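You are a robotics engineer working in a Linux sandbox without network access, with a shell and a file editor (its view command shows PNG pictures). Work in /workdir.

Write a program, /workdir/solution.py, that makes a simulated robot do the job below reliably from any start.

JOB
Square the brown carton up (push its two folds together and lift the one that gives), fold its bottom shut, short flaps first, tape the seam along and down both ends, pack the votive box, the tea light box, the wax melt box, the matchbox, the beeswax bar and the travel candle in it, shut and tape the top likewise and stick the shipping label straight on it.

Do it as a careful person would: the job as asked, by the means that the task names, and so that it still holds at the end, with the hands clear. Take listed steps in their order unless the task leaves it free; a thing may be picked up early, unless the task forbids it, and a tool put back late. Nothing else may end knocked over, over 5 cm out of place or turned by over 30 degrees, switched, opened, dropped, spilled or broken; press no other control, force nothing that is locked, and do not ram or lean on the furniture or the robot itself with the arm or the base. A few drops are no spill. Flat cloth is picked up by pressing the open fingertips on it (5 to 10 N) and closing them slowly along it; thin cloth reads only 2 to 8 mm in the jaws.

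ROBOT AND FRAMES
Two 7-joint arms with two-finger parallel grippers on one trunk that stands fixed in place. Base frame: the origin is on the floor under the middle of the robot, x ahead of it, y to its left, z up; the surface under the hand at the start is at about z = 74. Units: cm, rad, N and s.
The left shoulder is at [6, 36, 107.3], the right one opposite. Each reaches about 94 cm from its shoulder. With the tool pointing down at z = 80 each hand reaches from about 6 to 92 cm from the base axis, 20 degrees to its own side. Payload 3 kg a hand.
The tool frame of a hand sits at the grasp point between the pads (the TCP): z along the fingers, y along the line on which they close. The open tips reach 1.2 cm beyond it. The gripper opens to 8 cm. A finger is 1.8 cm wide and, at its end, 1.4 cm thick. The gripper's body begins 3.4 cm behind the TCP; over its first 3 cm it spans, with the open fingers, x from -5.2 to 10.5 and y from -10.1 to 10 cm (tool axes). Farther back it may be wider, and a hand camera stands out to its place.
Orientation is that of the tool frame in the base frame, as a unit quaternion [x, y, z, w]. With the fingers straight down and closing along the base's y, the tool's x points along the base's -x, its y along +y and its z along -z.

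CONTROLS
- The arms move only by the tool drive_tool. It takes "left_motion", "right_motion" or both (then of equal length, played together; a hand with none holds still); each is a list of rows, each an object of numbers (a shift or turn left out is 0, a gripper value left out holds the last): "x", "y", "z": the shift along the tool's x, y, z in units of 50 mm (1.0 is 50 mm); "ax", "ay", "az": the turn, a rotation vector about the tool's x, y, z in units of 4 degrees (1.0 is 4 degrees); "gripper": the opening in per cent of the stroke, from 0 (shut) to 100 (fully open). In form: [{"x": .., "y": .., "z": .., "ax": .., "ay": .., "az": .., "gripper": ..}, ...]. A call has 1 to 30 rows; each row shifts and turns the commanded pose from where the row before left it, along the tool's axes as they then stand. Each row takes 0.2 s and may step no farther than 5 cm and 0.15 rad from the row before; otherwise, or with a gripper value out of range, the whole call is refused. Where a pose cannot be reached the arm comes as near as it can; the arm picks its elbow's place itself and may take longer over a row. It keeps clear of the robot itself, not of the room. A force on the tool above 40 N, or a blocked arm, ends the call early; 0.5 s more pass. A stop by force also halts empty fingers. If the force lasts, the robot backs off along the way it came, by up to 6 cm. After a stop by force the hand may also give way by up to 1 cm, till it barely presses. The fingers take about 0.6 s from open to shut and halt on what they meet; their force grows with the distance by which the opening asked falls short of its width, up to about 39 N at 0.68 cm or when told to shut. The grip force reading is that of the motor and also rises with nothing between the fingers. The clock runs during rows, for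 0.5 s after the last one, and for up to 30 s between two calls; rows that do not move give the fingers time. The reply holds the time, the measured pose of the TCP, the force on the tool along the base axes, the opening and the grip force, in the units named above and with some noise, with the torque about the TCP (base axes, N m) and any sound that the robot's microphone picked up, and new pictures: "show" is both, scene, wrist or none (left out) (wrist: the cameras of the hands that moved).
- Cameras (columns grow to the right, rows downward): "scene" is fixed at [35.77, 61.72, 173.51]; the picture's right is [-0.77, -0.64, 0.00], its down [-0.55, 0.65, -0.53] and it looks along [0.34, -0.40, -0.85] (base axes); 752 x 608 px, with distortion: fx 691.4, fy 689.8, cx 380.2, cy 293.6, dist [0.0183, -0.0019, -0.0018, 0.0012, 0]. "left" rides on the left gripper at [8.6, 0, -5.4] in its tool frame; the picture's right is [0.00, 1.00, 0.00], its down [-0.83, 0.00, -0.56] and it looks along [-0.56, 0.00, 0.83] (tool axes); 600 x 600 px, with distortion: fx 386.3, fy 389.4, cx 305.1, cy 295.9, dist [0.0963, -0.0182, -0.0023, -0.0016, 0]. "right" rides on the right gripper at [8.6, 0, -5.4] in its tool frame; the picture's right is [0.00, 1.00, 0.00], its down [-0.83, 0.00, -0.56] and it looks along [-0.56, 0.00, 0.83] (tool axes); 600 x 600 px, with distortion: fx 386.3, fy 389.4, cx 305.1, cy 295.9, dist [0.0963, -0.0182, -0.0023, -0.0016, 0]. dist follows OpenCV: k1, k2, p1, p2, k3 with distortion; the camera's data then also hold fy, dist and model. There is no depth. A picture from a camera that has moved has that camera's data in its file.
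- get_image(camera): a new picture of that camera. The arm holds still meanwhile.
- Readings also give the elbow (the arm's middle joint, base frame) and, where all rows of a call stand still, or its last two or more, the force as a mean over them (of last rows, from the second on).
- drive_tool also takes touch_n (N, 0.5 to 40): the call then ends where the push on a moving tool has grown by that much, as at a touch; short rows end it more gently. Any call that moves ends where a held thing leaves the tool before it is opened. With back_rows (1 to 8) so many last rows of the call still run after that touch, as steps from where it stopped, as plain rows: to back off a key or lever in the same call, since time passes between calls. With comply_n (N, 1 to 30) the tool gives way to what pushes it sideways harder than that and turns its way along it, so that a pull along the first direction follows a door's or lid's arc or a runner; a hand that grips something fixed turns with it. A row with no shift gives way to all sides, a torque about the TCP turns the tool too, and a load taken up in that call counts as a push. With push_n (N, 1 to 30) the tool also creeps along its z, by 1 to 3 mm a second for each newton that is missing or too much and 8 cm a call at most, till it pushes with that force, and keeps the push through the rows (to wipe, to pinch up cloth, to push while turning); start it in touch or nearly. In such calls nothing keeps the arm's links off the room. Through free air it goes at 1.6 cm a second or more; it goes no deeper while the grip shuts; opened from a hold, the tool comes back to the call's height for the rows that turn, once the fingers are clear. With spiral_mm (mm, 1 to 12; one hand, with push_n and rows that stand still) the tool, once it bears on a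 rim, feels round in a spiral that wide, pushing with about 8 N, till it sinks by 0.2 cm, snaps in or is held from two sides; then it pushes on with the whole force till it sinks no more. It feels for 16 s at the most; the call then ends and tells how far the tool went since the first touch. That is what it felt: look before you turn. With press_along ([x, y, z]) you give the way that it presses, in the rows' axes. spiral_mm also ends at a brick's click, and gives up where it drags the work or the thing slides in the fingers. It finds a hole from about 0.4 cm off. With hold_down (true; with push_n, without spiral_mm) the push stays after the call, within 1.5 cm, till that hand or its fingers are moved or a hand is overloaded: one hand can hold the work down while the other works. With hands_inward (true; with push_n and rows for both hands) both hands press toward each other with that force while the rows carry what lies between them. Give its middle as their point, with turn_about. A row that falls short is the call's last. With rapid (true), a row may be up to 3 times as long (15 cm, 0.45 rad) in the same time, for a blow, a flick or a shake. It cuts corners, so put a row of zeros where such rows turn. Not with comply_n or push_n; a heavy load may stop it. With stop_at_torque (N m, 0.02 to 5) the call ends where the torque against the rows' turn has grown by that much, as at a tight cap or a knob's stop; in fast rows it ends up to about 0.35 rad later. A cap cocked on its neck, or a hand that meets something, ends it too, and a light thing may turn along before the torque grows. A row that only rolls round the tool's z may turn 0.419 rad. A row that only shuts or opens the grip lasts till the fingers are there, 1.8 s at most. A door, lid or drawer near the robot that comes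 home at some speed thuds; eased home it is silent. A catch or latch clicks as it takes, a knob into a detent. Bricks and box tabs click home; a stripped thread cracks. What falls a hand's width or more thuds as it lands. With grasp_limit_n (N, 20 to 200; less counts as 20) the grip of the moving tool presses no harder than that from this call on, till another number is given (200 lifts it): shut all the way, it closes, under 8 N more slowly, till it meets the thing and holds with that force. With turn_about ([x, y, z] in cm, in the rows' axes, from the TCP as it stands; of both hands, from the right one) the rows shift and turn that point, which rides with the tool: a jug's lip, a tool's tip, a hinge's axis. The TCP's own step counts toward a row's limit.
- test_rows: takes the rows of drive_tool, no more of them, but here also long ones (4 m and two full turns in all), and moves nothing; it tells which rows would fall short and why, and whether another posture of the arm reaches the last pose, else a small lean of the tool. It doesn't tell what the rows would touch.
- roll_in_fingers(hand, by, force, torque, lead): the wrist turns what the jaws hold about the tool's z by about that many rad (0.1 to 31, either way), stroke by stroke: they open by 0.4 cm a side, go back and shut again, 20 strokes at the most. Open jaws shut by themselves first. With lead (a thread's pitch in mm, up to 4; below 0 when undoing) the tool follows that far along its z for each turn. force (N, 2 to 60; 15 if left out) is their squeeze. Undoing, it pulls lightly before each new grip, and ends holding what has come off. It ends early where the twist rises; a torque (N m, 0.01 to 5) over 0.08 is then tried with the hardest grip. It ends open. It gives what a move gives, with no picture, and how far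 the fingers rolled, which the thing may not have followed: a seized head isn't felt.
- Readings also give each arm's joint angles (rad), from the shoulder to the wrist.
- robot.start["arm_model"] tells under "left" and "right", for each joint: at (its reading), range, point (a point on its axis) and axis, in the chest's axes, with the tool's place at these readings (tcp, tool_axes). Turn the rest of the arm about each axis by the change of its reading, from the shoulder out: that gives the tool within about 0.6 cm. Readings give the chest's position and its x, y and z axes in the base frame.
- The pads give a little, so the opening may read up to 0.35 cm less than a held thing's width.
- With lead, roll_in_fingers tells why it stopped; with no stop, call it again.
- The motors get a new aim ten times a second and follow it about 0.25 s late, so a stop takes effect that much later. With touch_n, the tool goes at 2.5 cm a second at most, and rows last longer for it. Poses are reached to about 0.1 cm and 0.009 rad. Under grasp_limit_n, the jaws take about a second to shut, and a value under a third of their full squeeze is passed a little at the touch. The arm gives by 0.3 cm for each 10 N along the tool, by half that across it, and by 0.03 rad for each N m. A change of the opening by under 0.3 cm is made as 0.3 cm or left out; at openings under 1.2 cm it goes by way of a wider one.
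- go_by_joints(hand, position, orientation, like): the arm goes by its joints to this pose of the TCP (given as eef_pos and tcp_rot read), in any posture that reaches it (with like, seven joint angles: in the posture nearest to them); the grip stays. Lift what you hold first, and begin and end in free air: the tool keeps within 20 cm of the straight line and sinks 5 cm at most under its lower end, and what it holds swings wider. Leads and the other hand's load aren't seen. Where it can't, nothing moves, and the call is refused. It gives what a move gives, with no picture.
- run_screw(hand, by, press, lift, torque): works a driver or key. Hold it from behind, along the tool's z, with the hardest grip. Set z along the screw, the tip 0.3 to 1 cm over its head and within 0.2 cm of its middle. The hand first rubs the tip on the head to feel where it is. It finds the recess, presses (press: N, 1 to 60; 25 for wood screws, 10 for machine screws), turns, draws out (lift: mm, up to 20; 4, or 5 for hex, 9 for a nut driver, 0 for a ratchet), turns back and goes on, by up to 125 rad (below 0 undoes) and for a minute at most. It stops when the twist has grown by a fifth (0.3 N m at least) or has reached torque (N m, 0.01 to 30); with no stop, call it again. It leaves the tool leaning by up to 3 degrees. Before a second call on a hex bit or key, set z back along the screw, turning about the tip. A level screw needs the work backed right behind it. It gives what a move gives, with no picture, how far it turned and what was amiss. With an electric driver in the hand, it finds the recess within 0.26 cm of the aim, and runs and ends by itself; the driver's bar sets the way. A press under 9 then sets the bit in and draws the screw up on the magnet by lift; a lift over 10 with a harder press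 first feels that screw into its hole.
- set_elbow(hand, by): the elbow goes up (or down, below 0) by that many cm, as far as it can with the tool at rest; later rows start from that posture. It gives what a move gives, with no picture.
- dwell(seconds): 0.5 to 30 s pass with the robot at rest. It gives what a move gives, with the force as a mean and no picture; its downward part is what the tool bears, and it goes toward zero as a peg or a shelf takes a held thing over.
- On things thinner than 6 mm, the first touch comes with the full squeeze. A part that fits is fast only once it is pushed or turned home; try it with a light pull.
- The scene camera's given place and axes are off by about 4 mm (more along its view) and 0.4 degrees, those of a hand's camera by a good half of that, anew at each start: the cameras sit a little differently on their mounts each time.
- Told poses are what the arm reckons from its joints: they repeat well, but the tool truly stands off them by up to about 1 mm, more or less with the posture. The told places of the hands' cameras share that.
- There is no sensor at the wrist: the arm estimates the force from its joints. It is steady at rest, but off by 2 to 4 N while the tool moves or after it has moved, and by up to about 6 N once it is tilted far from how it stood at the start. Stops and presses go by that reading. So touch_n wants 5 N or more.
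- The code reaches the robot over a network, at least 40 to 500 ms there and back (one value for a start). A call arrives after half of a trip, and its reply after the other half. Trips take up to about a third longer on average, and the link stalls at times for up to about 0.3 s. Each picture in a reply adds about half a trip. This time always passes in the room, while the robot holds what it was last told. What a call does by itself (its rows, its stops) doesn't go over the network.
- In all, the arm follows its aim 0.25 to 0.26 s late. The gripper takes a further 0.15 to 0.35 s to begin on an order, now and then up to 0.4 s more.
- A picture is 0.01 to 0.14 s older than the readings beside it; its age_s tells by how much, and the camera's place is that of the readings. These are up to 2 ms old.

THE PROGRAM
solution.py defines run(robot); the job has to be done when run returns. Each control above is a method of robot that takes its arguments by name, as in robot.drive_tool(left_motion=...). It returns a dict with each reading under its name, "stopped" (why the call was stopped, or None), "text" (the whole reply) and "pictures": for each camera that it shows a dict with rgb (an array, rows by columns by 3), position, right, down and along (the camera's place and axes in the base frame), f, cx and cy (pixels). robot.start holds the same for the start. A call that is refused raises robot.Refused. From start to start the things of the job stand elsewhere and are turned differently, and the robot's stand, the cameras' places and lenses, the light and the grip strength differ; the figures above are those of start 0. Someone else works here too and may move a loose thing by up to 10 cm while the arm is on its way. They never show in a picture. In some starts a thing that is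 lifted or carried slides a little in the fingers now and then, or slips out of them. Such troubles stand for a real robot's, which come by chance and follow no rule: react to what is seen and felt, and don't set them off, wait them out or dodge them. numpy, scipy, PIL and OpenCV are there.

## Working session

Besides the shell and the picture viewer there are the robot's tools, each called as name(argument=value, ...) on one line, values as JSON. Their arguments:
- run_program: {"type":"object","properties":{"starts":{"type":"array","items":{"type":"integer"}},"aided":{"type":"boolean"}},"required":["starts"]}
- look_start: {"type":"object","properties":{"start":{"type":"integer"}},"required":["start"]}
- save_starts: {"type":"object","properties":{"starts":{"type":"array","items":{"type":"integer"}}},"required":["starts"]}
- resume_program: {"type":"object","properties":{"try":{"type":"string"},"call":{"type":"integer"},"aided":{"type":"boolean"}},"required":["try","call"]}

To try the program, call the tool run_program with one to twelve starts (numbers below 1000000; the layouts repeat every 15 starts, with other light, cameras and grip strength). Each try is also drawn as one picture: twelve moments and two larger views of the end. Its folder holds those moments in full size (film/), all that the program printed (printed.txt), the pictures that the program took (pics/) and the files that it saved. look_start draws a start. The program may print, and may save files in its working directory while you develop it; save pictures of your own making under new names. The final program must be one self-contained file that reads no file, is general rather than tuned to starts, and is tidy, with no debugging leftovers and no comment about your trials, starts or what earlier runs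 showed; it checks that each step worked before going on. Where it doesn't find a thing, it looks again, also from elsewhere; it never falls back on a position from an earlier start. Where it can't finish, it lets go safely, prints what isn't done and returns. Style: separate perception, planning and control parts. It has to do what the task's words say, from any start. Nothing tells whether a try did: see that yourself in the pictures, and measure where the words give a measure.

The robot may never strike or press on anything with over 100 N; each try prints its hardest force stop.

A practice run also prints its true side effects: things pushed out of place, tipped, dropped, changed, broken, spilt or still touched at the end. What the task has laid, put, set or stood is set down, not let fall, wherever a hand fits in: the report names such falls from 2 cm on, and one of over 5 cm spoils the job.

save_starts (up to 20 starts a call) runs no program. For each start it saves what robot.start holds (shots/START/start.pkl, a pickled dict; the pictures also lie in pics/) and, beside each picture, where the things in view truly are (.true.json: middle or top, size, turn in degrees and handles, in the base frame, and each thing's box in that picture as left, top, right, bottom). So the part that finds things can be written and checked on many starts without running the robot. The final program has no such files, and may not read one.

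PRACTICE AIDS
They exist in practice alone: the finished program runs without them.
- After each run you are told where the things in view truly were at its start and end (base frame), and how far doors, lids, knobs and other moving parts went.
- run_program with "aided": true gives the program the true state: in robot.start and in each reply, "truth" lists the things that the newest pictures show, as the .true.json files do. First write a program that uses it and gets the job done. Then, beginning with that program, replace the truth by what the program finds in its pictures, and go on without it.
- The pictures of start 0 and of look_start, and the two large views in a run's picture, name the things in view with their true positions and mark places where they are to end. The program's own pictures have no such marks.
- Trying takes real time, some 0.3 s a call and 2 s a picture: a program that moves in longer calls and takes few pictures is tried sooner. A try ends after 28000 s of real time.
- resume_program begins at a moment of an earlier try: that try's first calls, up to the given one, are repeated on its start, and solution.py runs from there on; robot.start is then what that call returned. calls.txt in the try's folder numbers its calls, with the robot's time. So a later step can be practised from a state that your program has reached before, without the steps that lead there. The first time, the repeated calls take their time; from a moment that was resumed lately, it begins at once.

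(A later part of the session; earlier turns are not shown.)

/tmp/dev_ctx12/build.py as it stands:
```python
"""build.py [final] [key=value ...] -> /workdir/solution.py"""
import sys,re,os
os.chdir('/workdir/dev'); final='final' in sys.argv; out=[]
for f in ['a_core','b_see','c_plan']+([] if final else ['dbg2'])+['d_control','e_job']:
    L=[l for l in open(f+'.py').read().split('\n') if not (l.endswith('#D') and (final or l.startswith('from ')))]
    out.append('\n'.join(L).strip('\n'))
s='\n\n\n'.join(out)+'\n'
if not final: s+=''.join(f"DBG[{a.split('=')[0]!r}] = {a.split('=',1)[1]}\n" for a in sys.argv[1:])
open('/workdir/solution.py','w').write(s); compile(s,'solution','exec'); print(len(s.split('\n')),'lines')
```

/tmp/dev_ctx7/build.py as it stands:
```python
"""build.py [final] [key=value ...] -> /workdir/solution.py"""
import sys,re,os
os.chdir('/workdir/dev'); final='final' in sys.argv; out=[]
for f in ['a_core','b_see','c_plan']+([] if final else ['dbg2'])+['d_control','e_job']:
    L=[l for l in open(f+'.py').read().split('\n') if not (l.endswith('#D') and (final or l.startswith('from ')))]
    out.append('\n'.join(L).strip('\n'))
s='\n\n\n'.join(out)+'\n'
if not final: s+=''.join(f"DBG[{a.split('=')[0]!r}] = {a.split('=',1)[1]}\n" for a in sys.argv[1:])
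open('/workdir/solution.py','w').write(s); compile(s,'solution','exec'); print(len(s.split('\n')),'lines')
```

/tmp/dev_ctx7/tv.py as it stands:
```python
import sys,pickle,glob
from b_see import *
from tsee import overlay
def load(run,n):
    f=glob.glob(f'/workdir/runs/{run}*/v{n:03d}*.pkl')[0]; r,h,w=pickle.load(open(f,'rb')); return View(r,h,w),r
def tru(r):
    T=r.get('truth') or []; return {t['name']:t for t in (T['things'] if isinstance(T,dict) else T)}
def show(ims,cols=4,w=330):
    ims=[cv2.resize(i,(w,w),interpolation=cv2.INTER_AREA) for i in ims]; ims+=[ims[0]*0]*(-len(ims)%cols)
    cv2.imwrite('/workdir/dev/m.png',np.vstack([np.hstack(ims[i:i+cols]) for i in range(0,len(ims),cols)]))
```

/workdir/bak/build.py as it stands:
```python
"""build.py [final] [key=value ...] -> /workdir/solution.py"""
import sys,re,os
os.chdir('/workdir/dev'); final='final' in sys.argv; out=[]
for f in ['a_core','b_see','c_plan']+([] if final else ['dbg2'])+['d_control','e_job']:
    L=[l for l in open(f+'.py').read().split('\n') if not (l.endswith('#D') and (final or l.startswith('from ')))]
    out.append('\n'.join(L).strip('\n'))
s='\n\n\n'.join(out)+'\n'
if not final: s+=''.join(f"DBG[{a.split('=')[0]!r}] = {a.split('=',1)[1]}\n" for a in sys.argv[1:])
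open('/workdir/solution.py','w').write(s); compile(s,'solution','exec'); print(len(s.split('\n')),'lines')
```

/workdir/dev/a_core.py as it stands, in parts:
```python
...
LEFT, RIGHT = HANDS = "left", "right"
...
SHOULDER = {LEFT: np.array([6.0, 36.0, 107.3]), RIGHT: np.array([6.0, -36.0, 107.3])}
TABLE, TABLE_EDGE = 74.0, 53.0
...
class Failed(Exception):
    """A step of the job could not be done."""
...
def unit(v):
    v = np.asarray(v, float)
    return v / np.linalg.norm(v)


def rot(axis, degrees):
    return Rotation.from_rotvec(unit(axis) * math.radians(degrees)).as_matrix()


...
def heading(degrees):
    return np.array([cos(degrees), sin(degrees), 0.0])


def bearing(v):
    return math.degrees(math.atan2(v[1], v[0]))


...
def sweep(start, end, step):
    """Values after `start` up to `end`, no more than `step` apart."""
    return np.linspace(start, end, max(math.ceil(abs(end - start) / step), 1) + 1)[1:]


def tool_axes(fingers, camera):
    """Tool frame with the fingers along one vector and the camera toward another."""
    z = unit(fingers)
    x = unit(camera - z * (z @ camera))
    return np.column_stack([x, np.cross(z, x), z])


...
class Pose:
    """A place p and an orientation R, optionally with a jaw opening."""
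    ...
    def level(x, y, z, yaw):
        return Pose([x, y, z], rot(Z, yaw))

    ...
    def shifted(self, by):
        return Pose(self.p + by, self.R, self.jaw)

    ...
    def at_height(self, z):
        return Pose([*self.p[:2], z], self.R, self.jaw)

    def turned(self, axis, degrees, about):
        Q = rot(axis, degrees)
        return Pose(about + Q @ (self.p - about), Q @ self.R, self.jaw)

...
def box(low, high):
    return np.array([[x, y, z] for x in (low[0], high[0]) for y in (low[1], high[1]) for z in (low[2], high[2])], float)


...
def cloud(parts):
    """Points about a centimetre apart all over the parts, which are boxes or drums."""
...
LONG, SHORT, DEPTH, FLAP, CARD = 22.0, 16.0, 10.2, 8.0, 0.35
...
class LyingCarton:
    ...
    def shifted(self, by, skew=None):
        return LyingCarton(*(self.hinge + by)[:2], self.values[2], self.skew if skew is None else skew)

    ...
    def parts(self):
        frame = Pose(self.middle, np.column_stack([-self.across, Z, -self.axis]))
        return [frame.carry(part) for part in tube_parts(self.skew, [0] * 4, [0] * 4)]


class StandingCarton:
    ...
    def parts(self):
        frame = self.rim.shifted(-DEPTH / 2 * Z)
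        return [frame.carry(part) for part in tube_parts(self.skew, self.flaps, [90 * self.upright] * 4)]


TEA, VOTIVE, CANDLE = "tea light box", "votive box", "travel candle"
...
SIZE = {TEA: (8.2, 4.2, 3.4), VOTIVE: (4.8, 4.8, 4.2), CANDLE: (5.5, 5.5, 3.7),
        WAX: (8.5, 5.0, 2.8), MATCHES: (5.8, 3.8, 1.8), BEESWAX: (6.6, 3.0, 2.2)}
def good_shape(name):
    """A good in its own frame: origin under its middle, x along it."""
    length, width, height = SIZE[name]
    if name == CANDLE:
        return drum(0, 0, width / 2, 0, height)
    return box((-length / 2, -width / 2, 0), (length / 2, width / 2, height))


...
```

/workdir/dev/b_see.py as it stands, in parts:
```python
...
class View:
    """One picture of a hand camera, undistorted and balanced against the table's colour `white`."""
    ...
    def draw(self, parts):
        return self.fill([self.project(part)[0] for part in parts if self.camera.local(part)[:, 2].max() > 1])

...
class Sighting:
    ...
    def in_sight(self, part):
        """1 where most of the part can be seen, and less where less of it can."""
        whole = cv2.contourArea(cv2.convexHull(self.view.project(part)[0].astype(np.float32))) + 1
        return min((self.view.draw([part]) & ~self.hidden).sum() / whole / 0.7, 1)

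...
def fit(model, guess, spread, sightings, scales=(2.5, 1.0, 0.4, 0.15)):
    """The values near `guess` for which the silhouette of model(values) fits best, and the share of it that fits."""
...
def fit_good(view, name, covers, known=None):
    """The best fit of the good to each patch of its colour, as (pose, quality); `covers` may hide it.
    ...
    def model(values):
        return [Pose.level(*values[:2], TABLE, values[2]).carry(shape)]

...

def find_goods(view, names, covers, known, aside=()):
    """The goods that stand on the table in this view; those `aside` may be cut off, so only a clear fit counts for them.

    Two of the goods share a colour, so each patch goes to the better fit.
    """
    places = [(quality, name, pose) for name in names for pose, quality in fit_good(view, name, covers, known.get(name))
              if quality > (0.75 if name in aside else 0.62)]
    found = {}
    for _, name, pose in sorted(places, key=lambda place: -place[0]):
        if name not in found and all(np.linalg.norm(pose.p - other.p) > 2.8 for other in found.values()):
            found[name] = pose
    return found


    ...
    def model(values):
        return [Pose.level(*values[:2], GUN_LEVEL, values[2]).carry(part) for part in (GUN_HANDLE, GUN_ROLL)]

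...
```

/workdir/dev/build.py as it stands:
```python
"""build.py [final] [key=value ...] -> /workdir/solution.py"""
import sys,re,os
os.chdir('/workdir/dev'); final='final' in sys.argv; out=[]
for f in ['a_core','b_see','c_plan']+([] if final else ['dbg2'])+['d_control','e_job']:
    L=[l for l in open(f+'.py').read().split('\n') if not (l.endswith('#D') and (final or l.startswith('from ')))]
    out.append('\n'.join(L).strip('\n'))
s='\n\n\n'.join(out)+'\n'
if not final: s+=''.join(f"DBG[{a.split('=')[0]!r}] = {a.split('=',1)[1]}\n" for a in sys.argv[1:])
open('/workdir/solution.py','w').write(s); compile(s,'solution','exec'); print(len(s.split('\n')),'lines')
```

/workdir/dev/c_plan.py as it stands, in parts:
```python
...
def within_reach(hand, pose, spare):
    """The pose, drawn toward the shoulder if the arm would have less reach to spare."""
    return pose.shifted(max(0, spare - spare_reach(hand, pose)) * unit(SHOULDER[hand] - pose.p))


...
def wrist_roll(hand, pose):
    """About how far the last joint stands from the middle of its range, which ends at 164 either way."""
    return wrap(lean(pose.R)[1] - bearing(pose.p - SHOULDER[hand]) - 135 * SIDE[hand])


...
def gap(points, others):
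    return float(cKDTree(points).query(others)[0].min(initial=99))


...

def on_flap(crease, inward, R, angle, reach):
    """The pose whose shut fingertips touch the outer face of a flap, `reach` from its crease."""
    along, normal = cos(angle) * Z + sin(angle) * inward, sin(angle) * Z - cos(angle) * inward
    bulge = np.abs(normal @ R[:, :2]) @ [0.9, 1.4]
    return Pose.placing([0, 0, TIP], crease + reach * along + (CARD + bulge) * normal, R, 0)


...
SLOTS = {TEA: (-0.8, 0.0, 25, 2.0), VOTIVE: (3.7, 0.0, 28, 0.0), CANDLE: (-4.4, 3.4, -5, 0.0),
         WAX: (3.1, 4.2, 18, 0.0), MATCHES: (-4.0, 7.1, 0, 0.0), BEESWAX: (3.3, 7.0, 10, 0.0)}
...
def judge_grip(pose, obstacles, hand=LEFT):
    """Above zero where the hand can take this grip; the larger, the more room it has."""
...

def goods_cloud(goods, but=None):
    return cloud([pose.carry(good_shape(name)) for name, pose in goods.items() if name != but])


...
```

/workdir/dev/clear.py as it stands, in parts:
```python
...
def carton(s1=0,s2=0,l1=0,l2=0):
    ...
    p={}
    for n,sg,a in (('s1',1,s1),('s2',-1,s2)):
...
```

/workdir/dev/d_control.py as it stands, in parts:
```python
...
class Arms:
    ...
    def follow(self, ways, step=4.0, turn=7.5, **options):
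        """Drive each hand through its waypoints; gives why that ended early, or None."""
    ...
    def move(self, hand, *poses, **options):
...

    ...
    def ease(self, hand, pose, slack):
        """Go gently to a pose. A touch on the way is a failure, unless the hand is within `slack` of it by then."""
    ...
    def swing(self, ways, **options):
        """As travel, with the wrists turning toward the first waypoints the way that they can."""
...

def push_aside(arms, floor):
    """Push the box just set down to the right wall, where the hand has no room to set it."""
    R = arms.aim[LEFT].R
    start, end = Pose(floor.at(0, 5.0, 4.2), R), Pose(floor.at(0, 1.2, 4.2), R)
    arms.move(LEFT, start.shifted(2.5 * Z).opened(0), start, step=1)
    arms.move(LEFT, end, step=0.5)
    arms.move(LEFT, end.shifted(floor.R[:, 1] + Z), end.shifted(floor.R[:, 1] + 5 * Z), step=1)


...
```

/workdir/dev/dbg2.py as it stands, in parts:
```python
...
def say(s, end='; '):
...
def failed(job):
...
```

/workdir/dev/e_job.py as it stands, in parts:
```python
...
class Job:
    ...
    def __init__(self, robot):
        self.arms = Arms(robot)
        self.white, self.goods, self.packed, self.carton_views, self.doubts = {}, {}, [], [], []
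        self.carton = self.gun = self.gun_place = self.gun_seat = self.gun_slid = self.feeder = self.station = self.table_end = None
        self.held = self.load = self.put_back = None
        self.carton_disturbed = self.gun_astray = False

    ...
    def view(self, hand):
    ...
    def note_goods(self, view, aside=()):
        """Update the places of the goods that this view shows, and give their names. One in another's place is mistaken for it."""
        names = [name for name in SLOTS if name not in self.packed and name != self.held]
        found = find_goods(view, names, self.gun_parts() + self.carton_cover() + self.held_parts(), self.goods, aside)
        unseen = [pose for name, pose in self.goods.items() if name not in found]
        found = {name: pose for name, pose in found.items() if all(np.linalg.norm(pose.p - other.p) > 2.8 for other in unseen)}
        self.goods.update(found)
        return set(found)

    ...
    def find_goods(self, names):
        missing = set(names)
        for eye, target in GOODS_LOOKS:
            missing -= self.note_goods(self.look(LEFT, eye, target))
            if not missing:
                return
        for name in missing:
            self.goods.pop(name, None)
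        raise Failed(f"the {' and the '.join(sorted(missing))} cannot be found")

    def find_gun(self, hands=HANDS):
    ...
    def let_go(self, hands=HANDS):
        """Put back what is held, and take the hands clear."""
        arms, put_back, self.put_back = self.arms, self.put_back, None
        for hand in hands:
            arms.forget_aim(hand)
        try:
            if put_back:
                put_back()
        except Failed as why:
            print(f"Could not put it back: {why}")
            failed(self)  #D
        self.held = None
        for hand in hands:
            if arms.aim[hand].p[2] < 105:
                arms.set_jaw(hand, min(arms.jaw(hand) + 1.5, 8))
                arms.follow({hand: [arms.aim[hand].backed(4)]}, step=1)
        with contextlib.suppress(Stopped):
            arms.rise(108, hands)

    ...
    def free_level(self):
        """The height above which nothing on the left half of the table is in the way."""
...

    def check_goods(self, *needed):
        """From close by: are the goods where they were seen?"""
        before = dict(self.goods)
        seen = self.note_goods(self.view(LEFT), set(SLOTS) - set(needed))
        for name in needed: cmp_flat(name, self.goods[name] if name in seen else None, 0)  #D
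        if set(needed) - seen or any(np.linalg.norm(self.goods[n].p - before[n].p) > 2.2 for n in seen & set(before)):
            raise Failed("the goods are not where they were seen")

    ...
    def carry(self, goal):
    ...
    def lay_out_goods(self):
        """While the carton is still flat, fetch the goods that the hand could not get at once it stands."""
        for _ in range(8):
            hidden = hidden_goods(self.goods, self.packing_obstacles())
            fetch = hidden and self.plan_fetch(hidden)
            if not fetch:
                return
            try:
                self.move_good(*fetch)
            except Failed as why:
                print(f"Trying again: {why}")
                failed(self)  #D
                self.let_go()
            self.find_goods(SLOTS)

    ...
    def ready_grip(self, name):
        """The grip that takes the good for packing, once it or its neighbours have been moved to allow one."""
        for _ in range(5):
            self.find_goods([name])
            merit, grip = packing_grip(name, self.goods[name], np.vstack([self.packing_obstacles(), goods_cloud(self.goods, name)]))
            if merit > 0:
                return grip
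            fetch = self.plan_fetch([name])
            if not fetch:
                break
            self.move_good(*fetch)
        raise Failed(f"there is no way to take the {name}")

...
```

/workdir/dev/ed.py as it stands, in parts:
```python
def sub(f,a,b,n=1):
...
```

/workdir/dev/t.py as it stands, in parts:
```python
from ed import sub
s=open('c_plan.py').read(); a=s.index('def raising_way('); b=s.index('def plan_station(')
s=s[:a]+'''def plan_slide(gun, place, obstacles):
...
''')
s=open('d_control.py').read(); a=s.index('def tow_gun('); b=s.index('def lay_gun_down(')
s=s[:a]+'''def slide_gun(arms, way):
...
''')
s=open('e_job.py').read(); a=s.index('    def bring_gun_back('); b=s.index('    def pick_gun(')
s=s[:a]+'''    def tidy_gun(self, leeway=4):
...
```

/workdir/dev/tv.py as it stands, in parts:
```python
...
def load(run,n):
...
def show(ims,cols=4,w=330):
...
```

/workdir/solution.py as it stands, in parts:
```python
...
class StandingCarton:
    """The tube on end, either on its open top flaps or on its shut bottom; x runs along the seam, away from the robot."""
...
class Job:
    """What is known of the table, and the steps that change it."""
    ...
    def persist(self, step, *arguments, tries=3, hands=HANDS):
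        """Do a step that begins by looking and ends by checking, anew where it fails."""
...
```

```bash
cd /workdir/dev; cat > t_.py <<'EOF'
from tv import *
ims=[]
for run,ns in (('109_start96',(334,343,351)),('109_start106',(194,192,196))):
    fs=sorted(glob.glob(f'/workdir/runs/{run}/v*.pkl'))
    for n in ns:
        f=min(fs,key=lambda f:abs(int(f[-8:-5])-n)); r,h,w=pickle.load(open(f,'rb')); ims.append(np.ascontiguousarray(r['pictures'][h]['rgb'][...,::-1]))
        T=r['truth']; T=T['things'] if isinstance(T,dict) else T
        print(f[-8:],[(t['name'],t['centre'],t['yaw'],t.get('tilt')) for t in T if t['name'] in('tea light box','red tape gun')])
show(ims,3,420)
EOF
./rp t_.py; ./lg 109_start97 | cut -c1700-; grep -a "UNSEEN" -A3 ../runs/109_start97/log.txt | cut -c1-600 | tail -3; sed -n 225,293p b_see.py; sed -n 128,204p a_core.py
```

```text
338l.pkl [('tea light box', [55.4, 35.3, 78.1], -151.0, 90)]
343l.pkl [('tea light box', [55.4, 35.3, 78.1], -151.0, 90)]
351l.pkl [('tea light box', [55.4, 35.3, 78.1], -151.0, 90)]
194l.pkl [('tea light box', [73.5, 46.4, 75.7], -29.0, 0), ('red tape gun', [89.7, 11.6, 78.9], -109.0, 90)]
192r.pkl [('tea light box', [73.5, 46.4, 75.7], -29.0, 0)]
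194l.pkl [('tea light box', [73.5, 46.4, 75.7], -29.0, 0), ('red tape gun', [89.7, 11.6, 78.9], -109.0, 90)]

dle pack_good:2139 pick:2064;  L[76.1,32.5,77.0]F[0,-2,0]w0.0 R[44.0,-35.9,110.0]F[1,0,-2]w8.0; in [0

FAILED@396 the fingers did not close on the travel candle pack_good:2139 pick:2064;  L[76.1,32.5,77.0]F[0,-2,0]w0.0 R[44.0,-35.9,110.0]F[1,0,-2]w8.0; tra-0.1; in [0.1,-4.2,5.2] y14 t180; wax-0.2; mat-0.1; bee0.0; 
[486] shut: C492 64,8,-0 s88; C507 63,8,1 s88; C528 64,8,-1 s88; 12.8,-5.3T-0.2F-5 12.5,-5.2T-0.2F-4 12.5,-5.2T-0.6F-4 |touch; 9.2,-4.5T-1.1F-4w2.5r 9.2,-3.7T-1.0F-5w2.5 11.1,1.9T-0.2F-4r |top; c0.1 10.4,1.3T-0.2F6r 10.0,1.3T-0.3F3 9.3,1.3T-0.2F3 4.8,1.3T0.0F4r -10.2,1.0T-0.6F5rrrrrr |near; -13.7,0.9T-0.2F-5 -13.6,-0.5T-0.1F-3 -12.5,-0.9T0.1F-4r P2 P5 -12.5,-5.0T0.0F-4r |cut; -12.4,-5.1T0.2F-5srsrsr -12.4,-5.1T-0.1F-4 -12.5,-5.2T0.1F-3s slide-0.7,-1q1.0; slide-0.7,-2q0.9; gun-0.0; ~C587 64,8,-1 s88; whole1 tails[1, 1]; 
[592] stick: C596 64,8,-1 s88; label F[-6,-2,21]w8.0 F[5,-2,7]w0.0; 
    misses = np.concatenate([sighting.misses(parts, sighting.outline(parts)) for sighting in sightings])
    return float(np.mean(np.abs(misses) < 0.9)) if len(misses) > 25 else 1.0


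def seam_taped(views, top):
    """Whether the seam shows the colour of tape from end to end, and the card beside it does not."""
    def share(view, x, y):
        patch = view.draw([top.carry(box((x - 2, y - 1, 0), (x + 2, y + 1, 0)))]) & ~view.hidden
        return (view.colour("tape") & patch).sum() / max(patch.sum(), 1)

    return any(all(share(view, x, 0) - share(view, x, 5.5) > 0.5 for x in (-8, -4, 0, 4, 8)) for view in views)


def tail_taped(views, top, end):
    """Whether tape runs well down the far end wall (1) or the near one (-1): its colour is deeper than the card's on both sides."""
    x = end * (LONG / 2 + CARD)

    def saturation(view, y, z):
        patch = view.draw([top.carry(box((x, y - 0.8, z - 0.25), (x, y + 0.8, z + 0.25)))]) & ~view.hidden
        return np.median(view.saturation[patch]) if patch.any() else np.nan

    return any(all(saturation(view, 0, z) - saturation(view, y, z) > 0.05 for y in (-5, 5) for z in (-2, -3, -4))
               for view in views if end * top.local(view.camera.p)[0] > abs(x))


def shows_good(view, name, pose):
    """Whether the good's colour shows where it would be at this pose. Glare may hide most of it."""
    patch = view.draw([pose.carry(good_shape(name))]) & ~view.hidden
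    return (view.colour(name) & patch).sum() > 0.05 * patch.sum()


def good_masks(view, name, hidden):
    """Patches of a good's colour, with the print and the glare on them filled in."""
    low, high = COLOUR[name][:2]
    strong = grown(grown(view.colour(name), -1), 1) & ~view.hidden & ~hidden
    pale = (view.hue > low - 8) & (view.hue < high + 8) & (view.saturation > 0.1) & (view.saturation < 0.35) & (view.value > 1.15)
    for outline in blobs(grown(grown(strong | pale | (view.saturation < 0.12) & (view.value > 1.55), 2), -2)):
        mask = view.fill([outline])
        if (mask & strong).sum() > 0.15 * mask.sum():
            yield mask


def fit_good(view, name, covers, known=None):
    """The best fit of the good to each patch of its colour, as (pose, quality); `covers` may hide it.

    A patch that is cut off fits in several ways, so the way that the good is `known` to stand is tried first.
    """
    shape, hidden, found = good_shape(name), view.draw(covers), []

    def model(values):
        return [Pose.level(*values[:2], TABLE, values[2]).carry(shape)]

    def rated(sighting, *guess):
        values, share = fit(model, guess, [3, 3, 90], [sighting], (1.0, 0.5, 0.25, 0.12))
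        return sighting.overlap(model(values)) * (1 + share) / 2, *values

    for mask in good_masks(view, name, hidden):
        x, y, _ = view.middle(mask, TABLE + SIZE[name][2] / 2)
        if not (48 < x < 100 and -62 < y < 80 and 0.3 < mask.sum() / (view.draw(model([x, y, 0])).sum() + 1) < 2):
            continue
        sighting = Sighting(view, mask, hidden)
        fits = [rated(sighting, *known.p[:2], known.yaw)] if known and math.dist(known.p[:2], (x, y)) < 4 else []
        if not fits or fits[0][0] < 0.8:
            fits += [rated(sighting, x, y, yaw) for yaw in {CANDLE: [0], VOTIVE: [0, 45]}.get(name, [0, 60, 120])]
        quality, x, y, yaw = max(fits)
        found.append((Pose.level(x, y, TABLE, yaw), quality * sighting.in_sight(*model([x, y, yaw]))))
    return found


        return Pose([*self.p[:2], z], self.R, self.jaw)

    def turned(self, axis, degrees, about):
        Q = rot(axis, degrees)
        return Pose(about + Q @ (self.p - about), Q @ self.R, self.jaw)

    def opened(self, jaw):
        return Pose(self.p, self.R, jaw)

    def apart(self, other, lever=10.0):
        """How far a point `lever` from the origin may lie from its place under the other pose."""
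        return np.linalg.norm(self.p - other.p) + lever * math.radians(turn_between(self.R, other.R))

    def __mul__(self, other):
        return Pose(self.p + self.R @ other.p, self.R @ other.R, other.jaw)

    def inverse(self):
        return Pose(-self.p @ self.R, self.R.T)


def between(a, b, share):
    spin = Rotation.from_matrix(a.R.T @ b.R).as_rotvec()
    return Pose(a.p + (b.p - a.p) * share, a.R @ Rotation.from_rotvec(spin * share).as_matrix(), b.jaw)


def box(low, high):
    return np.array([[x, y, z] for x in (low[0], high[0]) for y in (low[1], high[1]) for z in (low[2], high[2])], float)


def drum(x, y, radius, low, high):
    return np.array([[x + radius * cos(a), y + radius * sin(a), z] for a in range(0, 360, 15) for z in (low, high)])


def cloud(parts):
    """Points about a centimetre apart all over the parts, which are boxes or drums."""
    points = [np.zeros((0, 3))]
    for part in parts:
        if len(part) == 8:
            edges = part[[4, 2, 1]] - part[0]
            shares = [np.linspace(0, 1, round(np.linalg.norm(edge)) + 1) for edge in edges]
            points.append(part[0] + np.stack(np.meshgrid(*shares), -1).reshape(-1, 3) @ edges)
        else:
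            low, high = part[::2], part[1::2]
            points += [low + share * (high - low) for share in np.linspace(0, 1, 5)]
            points += [high + share * (high.mean(axis=0) - high) for share in (0.25, 0.5, 0.75)]
    return np.vstack(points)


def hand_boxes(jaw):
    """Lower and upper corners of the gripper's parts in the tool frame: body, motor, camera and fingers."""
    half = jaw / 2
    fingers = np.array([[-0.9, half, -2.4, 0.9, half + 1.4, TIP], [-1.05, half, -3.4, 1.05, half + 2.6, -1.6]])
    return np.vstack([[[-2.9, -10.2, -11, 2.9, 10.2, -3.4], [-5.2, -1.5, -8.2, -2.5, 1.5, -4.5], [7.6, -1.4, -8.4, 11.1, 1.4, -5.1]],
                      fingers, fingers[:, [0, 4, 2, 3, 1, 5]] * [1, -1, 1, 1, -1, 1]]).reshape(-1, 2, 3)


# The carton: inner lengths of its walls, width of its flaps, thickness of its card.
LONG, SHORT, DEPTH, FLAP, CARD = 22.0, 16.0, 10.2, 8.0, 0.35
FAR_FLAP, LEFT_FLAP, NEAR_FLAP, RIGHT_FLAP = range(4)


def tube_parts(skew, upper, lower):
    """Walls and flaps of the carton around its middle, x along the long walls and z along the tube.

    `skew` is the angle between its walls; `upper` and `lower` are the angles of the flaps, 0 open and 90 shut.
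    """
    long, short = LONG / 2 * X, SHORT / 2 * heading(skew)
    corners, parts = box((-1, 0, 0), (1, 1, CARD)), []
    for k, (middle, half) in enumerate(((long, short), (short, -long), (-long, -short), (-short, long))):
        inward, crease = np.cross(Z, unit(half)), DEPTH / 2 - (0.4 if k in (FAR_FLAP, NEAR_FLAP) else 0)
        parts.append(middle - crease * Z + corners @ [half, 2 * crease * Z, -inward])
        for up, angle in ((Z, upper[k]), (-Z, lower[k])):
            along, normal = cos(angle) * up + sin(angle) * inward, sin(angle) * up - cos(angle) * inward
            parts.append(middle + crease * up + corners @ [half - 0.15 * unit(half), FLAP * along, normal])
    return parts
```

View /workdir/dev/m.png

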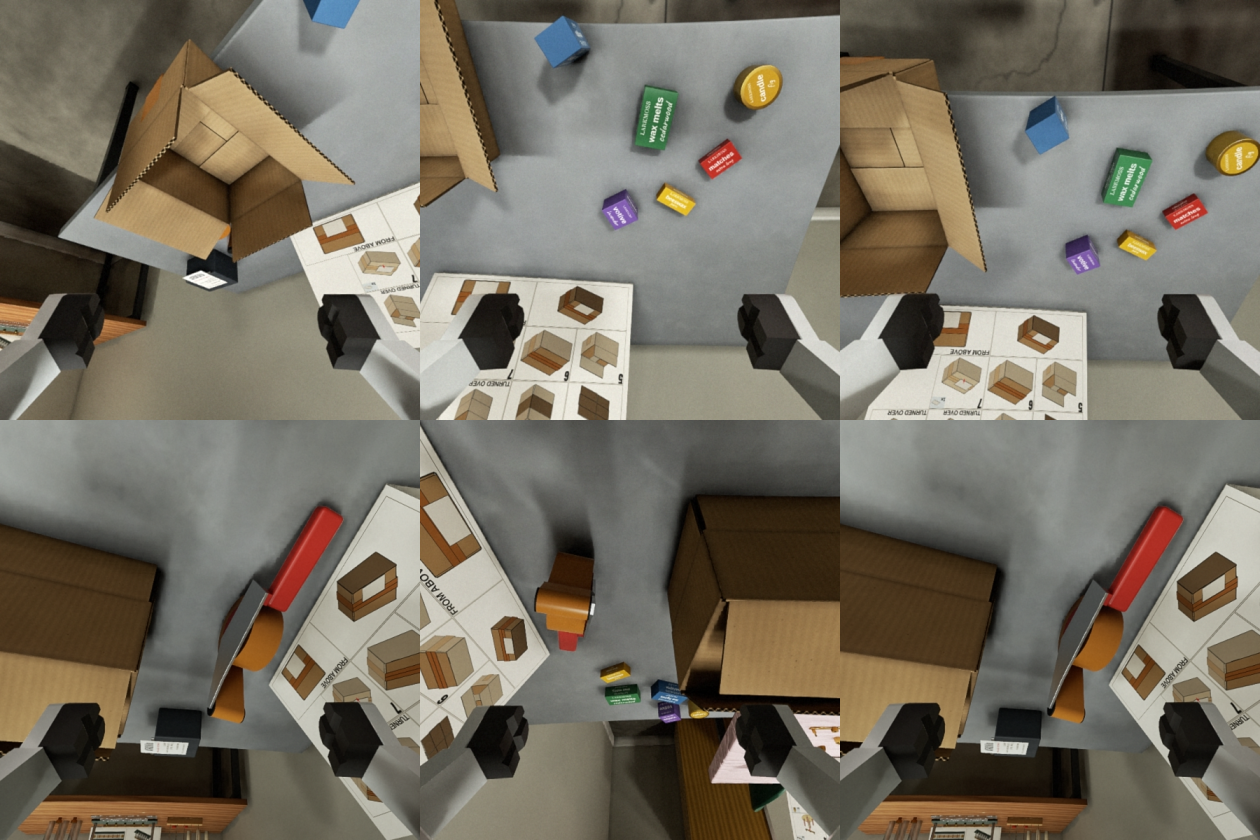

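```bash
cd /workdir/runs; for d in 09[4-8]_* 100_* 109_*; do [ -f $d/log.txt ] && grep -a -o "FAILED@[0-9]* stopped in row [0-9]* ([a-z]* hand): the held thing[^;]*;[^;]*;[^;]*" $d/log.txt | sed -E "s/FAILED@([0-9]+) stopped in row ([0-9]+) \((.).*the comman /\1 r\2 \3 /; s/:[0-9]+//g; s/F\[[^]]*\]//g" | awk -v d=$d '{printf "%s %s %s %s %s %s\n", d,$1,$2,$4,$5,($3=="l"?$(NF-1):$NF)}' | sort -u -k2,2; done; grep -l "slipped out over" */printed.txt; grep -c . 097_*/printed.txt | tr '\n' ' '; cd ../dev; grep -n "^SIZE\|^GUN_\|^ROLLER\|^BACK_OF\|^FEEDER" -A1 a_core.py | grep -v "^--"; grep -n "def good_shape" -A5 a_core.py
```

```text
094_start38 FAILED@128 stopped row 27 R[73.0,-20.1,92.7]w0.0
094_start38 FAILED@186 stopped row 18 R[74.3,-30.0,87.4]w0.0
095_start40 392 r8 carry travel; L[78.9,44.0,96.1]w2.5
095_start47 FAILED@541 stopped row 5 R[72.6,-20.3,92.1]w0.0
095_start48 318 r4 pack_good ready_grip L[78.7,29.9,89.4]w2.9
095_start48 330 r4 pack_good ready_grip L[77.7,30.4,80.1]w3.1
095_start49 FAILED@471 stopped row 16 R[79.9,4.8,97.9]w0.0
096_start63 FAILED@550 stopped row 8 R[73.3,-28.8,92.4]w0.0
096_start64 20 r4 move_good pick L[90.2,23.1,79.4]w2.3
096_start64 34 r7 move_good carry L[88.3,25.5,83.7]w1.8
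098_start78 380 r5 carry travel; L[61.6,48.5,92.4]w2.4
098_start80 FAILED@165 stopped row 13 R[81.0,5.2,105.8]w0.0
098_start87 FAILED@628 stopped row 25 R[73.0,-21.8,92.6]w0.0
100_start89 22 r4 move_good carry L[88.2,27.8,83.5]w3.9
109_start101 FAILED@491 stopped row 7 R[69.2,-26.5,80.4]w0.0
109_start103 FAILED@453 stopped row 9 R[73.9,-16.3,84.7]w0.0
109_start104 FAILED@399 stopped row 14 R[44.0,-35.9,110.0]w8.0
109_start105 FAILED@470 stopped row 8 R[74.9,-17.8,83.9]w0.0
109_start106 FAILED@158 stopped row 9 R[80.5,0.7,101.8]w0.0
109_start95 395 r4 pack_good pick L[57.4,60.9,79.0]w1.8
109_start96 332 r5 carry travel; L[55.5,35.2,92.0]w2.6
109_start96 38 r4 move_good carry L[86.4,47.4,83.4]w2.6
109_start97 26 r9 move_good carry L[79.2,34.3,83.7]w2.2
109_start97 FAILED@205 stopped row 8 R[71.1,-28.2,84.0]w0.0
097_start65/printed.txt:1 097_start66/printed.txt:1 097_start67/printed.txt:2 097_start68/printed.txt:1 097_start69/printed.txt:4 097_start70/printed.txt:1 097_start71/printed.txt:1 097_start72/printed.txt:2 097_start73/printed.txt:6 097_start74/printed.txt:1 097_start75/printed.txt:5 097_start76/printed.txt:1 245:SIZE = {TEA: (8.2, 4.2, 3.4), VOTIVE: (4.8, 4.8, 4.2), CANDLE: (5.5, 5.5, 3.7),
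246-        WAX: (8.5, 5.0, 2.8), MATCHES: (5.8, 3.8, 1.8), BEESWAX: (6.6, 3.0, 2.2)}
258:GUN_LEVEL, ROLLER, ROLLER_RADIUS = TABLE + 2.9, np.array([14.2, -5.1, 0.0]), 1.15
259:GUN_HUB = np.array([3.8, 0.9, 2.4])
260:GUN_HANDLE, GUN_ROLL = box((-15.3, -2.8, -1.6), (-2.3, -0.6, 1.6)), drum(*GUN_HUB[:2], 5.3, -2.4, 2.4)
261:GUN_PARTS = [GUN_HANDLE, GUN_ROLL, box((8, -6.3, -2.9), (15.4, -1.5, 2.9))]
262:GUN_GRASP = Pose(np.array([-4.2, -1.7, 1.3]) - ROLLER, DOWN)
263-
273:FEEDER = box((-3.3, -6, -7.5), (8.5, 6, -0.7))
274-
276:BACK_OF_TABLE = box((94, -50, TABLE), (95, 50, TABLE + 2))
249:def good_shape(name):
250-    """A good in its own frame: origin under its middle, x along it."""
251-    length, width, height = SIZE[name]
252-    if name == CANDLE:
253-        return drum(0, 0, width / 2, 0, height)
254-    return box((-length / 2, -width / 2, 0), (length / 2, width / 2, height))
```

```bash
cd /workdir/dev; cat > t_.py <<'EOF'
import glob,pickle,numpy as np
for d in ['095_start49','098_start80','109_start106']+sorted(x[8:] for x in glob.glob('../runs/099_*')+glob.glob('../runs/103_*')):
    seen=[]
    for f in sorted(glob.glob(f'../runs/{d}/v*.pkl')):
        if int(f[-8:-5])<130: continue
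        r=pickle.load(open(f,'rb'))[0]; T=r.get('truth') or []; T=T['things'] if isinstance(T,dict) else T
        for t in T:
            if t['name']=='red tape gun' and t['centre'][2]<84 and t['centre'][1]>-6 and abs(r['right_gripper_width']-2.2)>0.5:
                k=(tuple(np.round(t['centre']).astype(int).tolist()),int(t['yaw']),int(t.get('tilt',0)))
                if not seen: seen.append((f[-8:-4],k))
    print(d,*seen)
EOF
./rp t_.py
```

```text
095_start49
098_start80
109_start106 ('194l', ((90, 12, 79), -109, 90))
099_start0
099_start1
099_start10
099_start11
099_start2
099_start3
099_start4
099_start5
099_start6
099_start7
099_start8
099_start9
103_start0
103_start1
103_start2 ('185r', ((81, 14, 79), -110, 90))
103_start3 ('171l', ((86, -4, 79), -98, 90))
103_start5 ('181r', ((87, 6, 79), -86, 90))
103_start7
```

```bash
cd /workdir/dev; mkdir -p ../bak/r109; cp a_core.py b_see.py c_plan.py d_control.py e_job.py ../bak/r109/; cat > p_.py <<'EOF'
from ed import sub
sub('a_core.py','''    return box((-length / 2, -width / 2, 0), (length / 2, width / 2, height))
''','''    return box((-length / 2, -width / 2, 0), (length / 2, width / 2, height))


def stances(name):
    """A good flat, on its end and on its side, in the frame of the spot that it stands on."""
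    length, width, height = SIZE[name]
    return [Pose.level(0, 0, 0, 0), Pose([-height / 2, 0, length / 2], rot(Y, 90)), Pose([0, height / 2, width / 2], rot(X, 90))]


def tipped(thing):
    return thing.R[2, 2] < 0.5
''')
sub('b_see.py','''def fit_good(view, name, covers, known=None):
    """The best fit of the good to each patch of its colour, as (pose, quality); `covers` may hide it.
''','''def fit_good(view, name, stance, covers, known=None):
    """The best fit of the good in a stance to each patch of its colour, as (pose, quality); `covers` may hide it.
''')
sub('b_see.py','''    shape, hidden, found = good_shape(name), view.draw(covers), []
''','''    shape, hidden, found = stance.carry(good_shape(name)), view.draw(covers), []
    yaws = [0, 60, 120] if tipped(stance) else {CANDLE: [0], VOTIVE: [0, 45]}.get(name, [0, 60, 120])
''')
sub('b_see.py','''view.middle(mask, TABLE + SIZE[name][2] / 2)''','''view.middle(mask, TABLE + shape[:, 2].mean())''')
sub('b_see.py','''for yaw in {CANDLE: [0], VOTIVE: [0, 45]}.get(name, [0, 60, 120])]''','''for yaw in yaws]''')
sub('b_see.py','''        found.append((Pose.level(x, y, TABLE, yaw), quality * sighting.in_sight(*model([x, y, yaw]))))''',
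'''        found.append((Pose.level(x, y, TABLE, yaw) * stance, quality * sighting.in_sight(*model([x, y, yaw]))))''')
sub('b_see.py','''def find_goods(view, names, covers, known, aside=()):''','''def find_goods(view, names, covers, known, aside=(), fallen=()):''')
sub('b_see.py','''    Two of the goods share a colour, so each patch goes to the better fit.
    """
    places = [(quality, name, pose) for name in names for pose, quality in fit_good(view, name, covers, known.get(name))
              if quality > (0.75 if name in aside else 0.62)]
''','''    Those that may have `fallen` can also stand tipped. Two of the goods share a colour, so each patch goes to the better fit.
    """
    places = [(quality - 0.06 * tipped(pose), name, pose) for name in names for stance in stances(name)[:3 if name in fallen else 1]
              for pose, quality in fit_good(view, name, stance, covers, known.get(name)) if quality > (0.75 if name in aside or tipped(pose) else 0.62)]
''')
sub('c_plan.py','''def on_flap(crease, inward, R, angle, reach):''','''def on_flap(crease, inward, R, angle, reach, thickness=CARD):''')
sub('c_plan.py','''(CARD + bulge) * normal''','''(thickness + bulge) * normal''')
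sub('c_plan.py','''def goods_cloud(goods, but=None):''','''def pushing_over(hand, foot, toward, tall, thickness, obstacles):
    """The shut hand's way that tips a thing over `toward` one side, from behind its top: (merit, way)."""
    edge, choices = foot + thickness / 2 * toward, []
    for tilt, turn in itertools.product((0, 12, 24, 36, 48), range(0, 360, 20)):
        R = rot(unit(np.cross(foot - SHOULDER[hand], Z)), tilt) @ tool_axes(-Z, heading(turn))
        way = [on_flap(edge, toward, R, angle, tall - 1.2, thickness) for angle in sweep(-1, 50, 5)]
        way.insert(0, way[0].shifted(-toward))
        choices.append((min(judge_grip(pose, obstacles, hand) for pose in way[::5]) - tilt / 200 - abs(wrist_roll(hand, way[0])) / 1000, way))
    return max(choices, key=lambda choice: choice[0])


def plan_laying_flat(name, good, obstacles, table_end):
    """The left hand's way that pushes a tipped good over, to the side where there is more room."""
    shape, thickness, choices = good_shape(name), SIZE[name][2], []
    middle = good.carry(shape).mean(axis=0)
    foot, tall = np.r_[middle[:2], TABLE], 2 * (middle[2] - TABLE)
    for toward in (good.R[:, 2], -good.R[:, 2]):
        x, y, _ = foot + (thickness + tall) / 2 * toward
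        flat = good.turned(np.cross(Z, toward), 90, foot + thickness / 2 * toward).carry(shape)
        merit, way = pushing_over(LEFT, foot, toward, tall, thickness, obstacles)
        choices.append((2 * merit + min(gap(cloud([flat]), obstacles), 2) + min(x - TABLE_EDGE - 6, table_end - y - 6, 88 - x, 0), way))
    return max(choices, key=lambda choice: choice[0])[1]


def goods_cloud(goods, but=None):''')
sub('d_control.py','''def push_aside(arms, floor):''','''def push_over(arms, hand, way, level):
    """Come down from a level behind a thing that stands on edge, and tip it over."""
    hover = within_reach(hand, way[0].shifted(5 * Z), 0)
    arms.swing({hand: [within_reach(hand, hover.at_height(max(level, hover.p[2])), 1.5), hover]})
    arms.ease(hand, way[0], 0.5)
    arms.follow({hand: way[1:]}, step=0.5, touch_n=12)
    arms.move(hand, within_reach(hand, arms.aim[hand].shifted(6 * Z), 0), step=1.5)


def push_aside(arms, floor):''')
sub('e_job.py','''        self.white, self.goods, self.packed, self.carton_views, self.doubts = {}, {}, [], [], []
''','''        self.white, self.goods, self.fallen, self.packed, self.carton_views, self.doubts = {}, {}, set(), [], [], []
''')
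sub('e_job.py','''self.goods, aside)
''','''self.goods, aside, self.fallen)
''')
sub('e_job.py','''            self.goods.pop(name, None)
        raise''','''            self.goods.pop(name, None)
        self.fallen |= missing
        raise''')
sub('e_job.py','''            failed(self)  #D
        self.held = None
''','''            failed(self)  #D
        self.fallen, self.held = self.fallen | {self.held}, None
''')
sub('e_job.py','''    def check_goods(self, *needed):''','''    def find_flat_goods(self, names):
        """Find the goods, and push over any that a fall has left on its end or its side."""
        for _ in range(4):
            self.find_goods(names)
            name = next((name for name, good in self.goods.items() if tipped(good)), None)
            if not name:
                return
            say(f"tipped {name}")  #D
            obstacles = np.vstack([cloud(self.carton.parts()), goods_cloud(self.goods, name)])
            way = plan_laying_flat(name, self.goods.pop(name), obstacles, self.table_end)
            push_over(self.arms, LEFT, way, self.free_level() + 8)
            names = {*names, name}
        raise Failed(f"the {name} does not lie flat")

    def check_goods(self, *needed):''')
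sub('e_job.py','''        if set(needed) - seen or any(''','''        if any(n not in seen or tipped(self.goods[n]) for n in needed) or any(''')
sub('e_job.py','''                self.let_go()
            self.find_goods(SLOTS)''','''                self.let_go()
            self.find_flat_goods(SLOTS)''')
sub('e_job.py','''            self.find_goods([name])
            merit''','''            self.find_flat_goods([name])
            merit''')
EOF
./rp p_.py; cat > t_.py <<'EOF'
from tv import *
from b_see import *
import time
fs=sorted(glob.glob('/workdir/runs/109_start96/v*l.pkl'))
for f in [f for f in fs if 333<int(f[-8:-5])<354]:
    r,h,w=pickle.load(open(f,'rb')); v=View(r,h,w); o=f[-8:-4]
    for name in SLOTS:
        t=time.time(); res=[max([(q,p) for p,q in fit_good(v,name,s,[])],default=(0,None),key=lambda x:x[0]) for s in stances(name)]
        if max(q for q,_ in res)>0: o+=f" {name[:3]} "+'/'.join(f'{q:.2f}' for q,_ in res)
        if name==TEA and res[1][1]: p=res[1][1]; o+=str(p.carry(good_shape(name)).mean(axis=0).round(1))+f'{bearing(p.R[:,2]):.0f} t{time.time()-t:.1f}'
    print(o)
EOF
./rp t_.py; grep -n "^TABLE_EDGE\|TABLE_EDGE =" a_core.py; grep -n "def sweep" -A5 a_core.py
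```

```text
25:TABLE, TABLE_EDGE = 74.0, 53.0
74:def sweep(start, end, step):
75-    """Values after `start` up to `end`, no more than `step` apart."""
76-    return np.linspace(start, end, max(math.ceil(abs(end - start) / step), 1) + 1)[1:]
77-
78-
79-def tool_axes(fingers, camera):Traceback (most recent call last):
  File "/workdir/dev/t_.py", line 7, in <module>
    for name in SLOTS:
                ^^^^^
NameError: name 'SLOTS' is not defined
```

```bash
cd /workdir/dev; sed -i 's/^from b_see import \*/from b_see import *\nfrom c_plan import */' t_.py; ./rp t_.py; python build.py "resume=('109_start96',284)" "until='shut and tape the top'"; cat >> ../solution.py <<'EOF'
real_pack=Job.pack
def pack(self):
    self.carton=StandingCarton(True,60.4,12.8,1,90,0,-52,0,-53); self.carton_disturbed=True; self.held=TEA; self.let_go()
    self.persist(self.pack_good, TEA, tries=3)
Job.pack=pack
EOF
```

```text
338l tea 0.25/0.36/0.25[55.6 35.2 78.1]30 t0.3
343l tea 0.52/0.97/0.45[55.4 35.  78.1]30 t0.4 vot 0.97/0.93/0.93 tra 0.85/0.78/0.77 wax 0.97/0.41/0.52 mat 0.95/0.58/0.64 bee 0.93/0.51/0.88
345l vot 0.97/0.96/0.96 tra 0.39/0.59/0.59 wax 0.81/0.46/0.73 mat 0.54/0.56/0.56 bee 0.94/0.82/0.67
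347l vot 0.98/0.96/0.96 tra 0.93/0.64/0.64 wax 0.96/0.63/0.60 mat 0.97/0.47/0.55 bee 0.94/0.33/0.96
349l tea 0.60/0.96/0.50[55.2 35.  78.1]27 t0.5 vot 0.97/0.81/0.81 tra 0.40/0.49/0.49 wax 0.67/0.61/0.44 bee 0.96/0.59/0.70
351l tea 0.44/0.98/0.40[55.6 35.2 78.1]30 t0.3 vot 0.96/0.94/0.95 tra 0.90/0.80/0.81 wax 0.98/0.66/0.61 mat 0.96/0.42/0.96 bee 0.91/0.63/0.84
353l mat 0.46/0.43/0.45
2508 lines
```

resume_program(try="109_start96", call=332, aided=true)

```text
start 96: the program ran to its end; ended at 715 s after 37 calls; force stops 0; side effects: none; picture: runs/110_start96/film.png
truly, at the start (base frame, cm): brown carton middle [63.2, 25.2, 74.2], turned -86.0 degrees; votive box middle [80.9, 41.4, 76.1], turned 28.0 degrees; brown carton inside top [58.8, 24.9, 82.3], turned -86.0 degrees; tea light box middle [86.2, 70.2, 75.7], turned 38.0 degrees; wax melt box middle [65.0, 47.3, 75.4], turned 169.0 degrees; matchbox middle [90.2, 32.1, 74.9], turned 159.0 degrees; beeswax bar middle [88.4, 47.3, 75.1], turned 69.0 degrees; travel candle middle [60.8, 61.8, 75.8], turned -158.0 degrees; shipping label middle [90.8, -24.8, 81.5], turned -96.0 degrees; red tape gun middle [72.1, -7.9, 76.9], turned 12.0 degrees; brown carton left bottom flap middle [54.3, 27.7, 74.8], turned to 0.0 degrees (shut 90.0, open 0.0); brown carton right wall middle [64.4, 6.2, 74.5], turned to 2.0 degrees (shut 90.0, open 0.0); brown carton back wall middle [64.2, 9.3, 75.1], turned to 178.0 degrees (shut 90.0, open 0.0); brown carton right bottom flap middle [55.7, 5.7, 74.5], turned to -0.0 degrees (shut 90.0, open 0.0); brown carton front bottom flap middle [54.1, 24.6, 74.2], turned to 0.0 degrees (shut 90.0, open 0.0); brown carton right top flap middle [73.2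, 6.8, 74.5], turned to -0.0 degrees (shut 90.0, open 0.0)
truly, at the end (base frame, cm): brown carton middle [60.2, 20.9, 79.2], turned 1.0 degrees; votive box middle [80.9, 41.4, 76.1], turned 28.0 degrees; brown carton inside top [60.2, 12.7, 74.8], turned 1.0 degrees; tea light box middle [60.4, 9.3, 76.1], turned -90.0 degrees; wax melt box middle [65.0, 47.3, 75.4], turned 169.0 degrees; matchbox middle [71.9, 58.6, 74.9], turned 130.0 degrees; beeswax bar middle [79.3, 51.6, 75.1], turned 59.0 degrees; travel candle middle [60.8, 61.8, 75.8], turned -158.0 degrees; shipping label middle [90.8, -24.8, 81.5], turned -96.0 degrees; brown carton front top flap middle [60.1, 24.1, 86.8], turned to -52.8 degrees (shut 90.0, open 0.0); brown carton left top flap middle [49.2, 12.6, 88.0], turned to -0.0 degrees (shut 90.0, open 0.0); brown carton right top flap middle [71.6, 12.8, 88.0], turned to 0.0 degrees (shut 90.0, open 0.0); brown carton back top flap middle [60.7, 1.3, 86.7], turned to -53.7 degrees (shut 90.0, open 0.0); brown carton back wall middle [60.6, 4.5, 79.2], turned to 91.2 degrees (shut 90.0, open 0.0); brown carton left wall middle [49.2, 12.6, 79.2], turned to 88.8 degrees (shut 90.0, open 0.0); brown carton right wall middle [71.6, 12.8, 79.2], turned to 88.8 degrees (shut 90.0, open 0.0)
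truly, parts that move: brown carton left bottom flap turns from 90 (shut) to 0 (open) degrees: 0 at the start, 0 to 110.9 on the way, 89.9 at the end; brown carton right wall turns from 90 (shut) to 0 (open) degrees: 2 at the start, 2 to 135 on the way, 88.8 at the end; brown carton back wall turns from 90 (shut) to 0 (open) degrees: 178 at the start, 45 to 178 on the way, 91.2 at the end; brown carton right bottom flap turns from 90 (shut) to 0 (open) degrees: -0 at the start, -0 to 115.5 on the way, 89.9 at the end; brown carton front bottom flap turns from 90 (shut) to 0 (open) degrees: 0 at the start, -1.5 to 90.3 on the way, 90.2 at the end; brown carton right top flap turns from 90 (shut) to 0 (open) degrees: -0 at the start, -0 to -0 on the way, 0 at the end; brown carton left wall turns from 90 (shut) to 0 (open) degrees: 2 at the start, 2 to 108.9 on the way, 88.8 at the end; brown carton left top flap turns from 90 (shut) to 0 (open) degrees: 0 at the start, 0 to 0 on the way, -0 at the end
```

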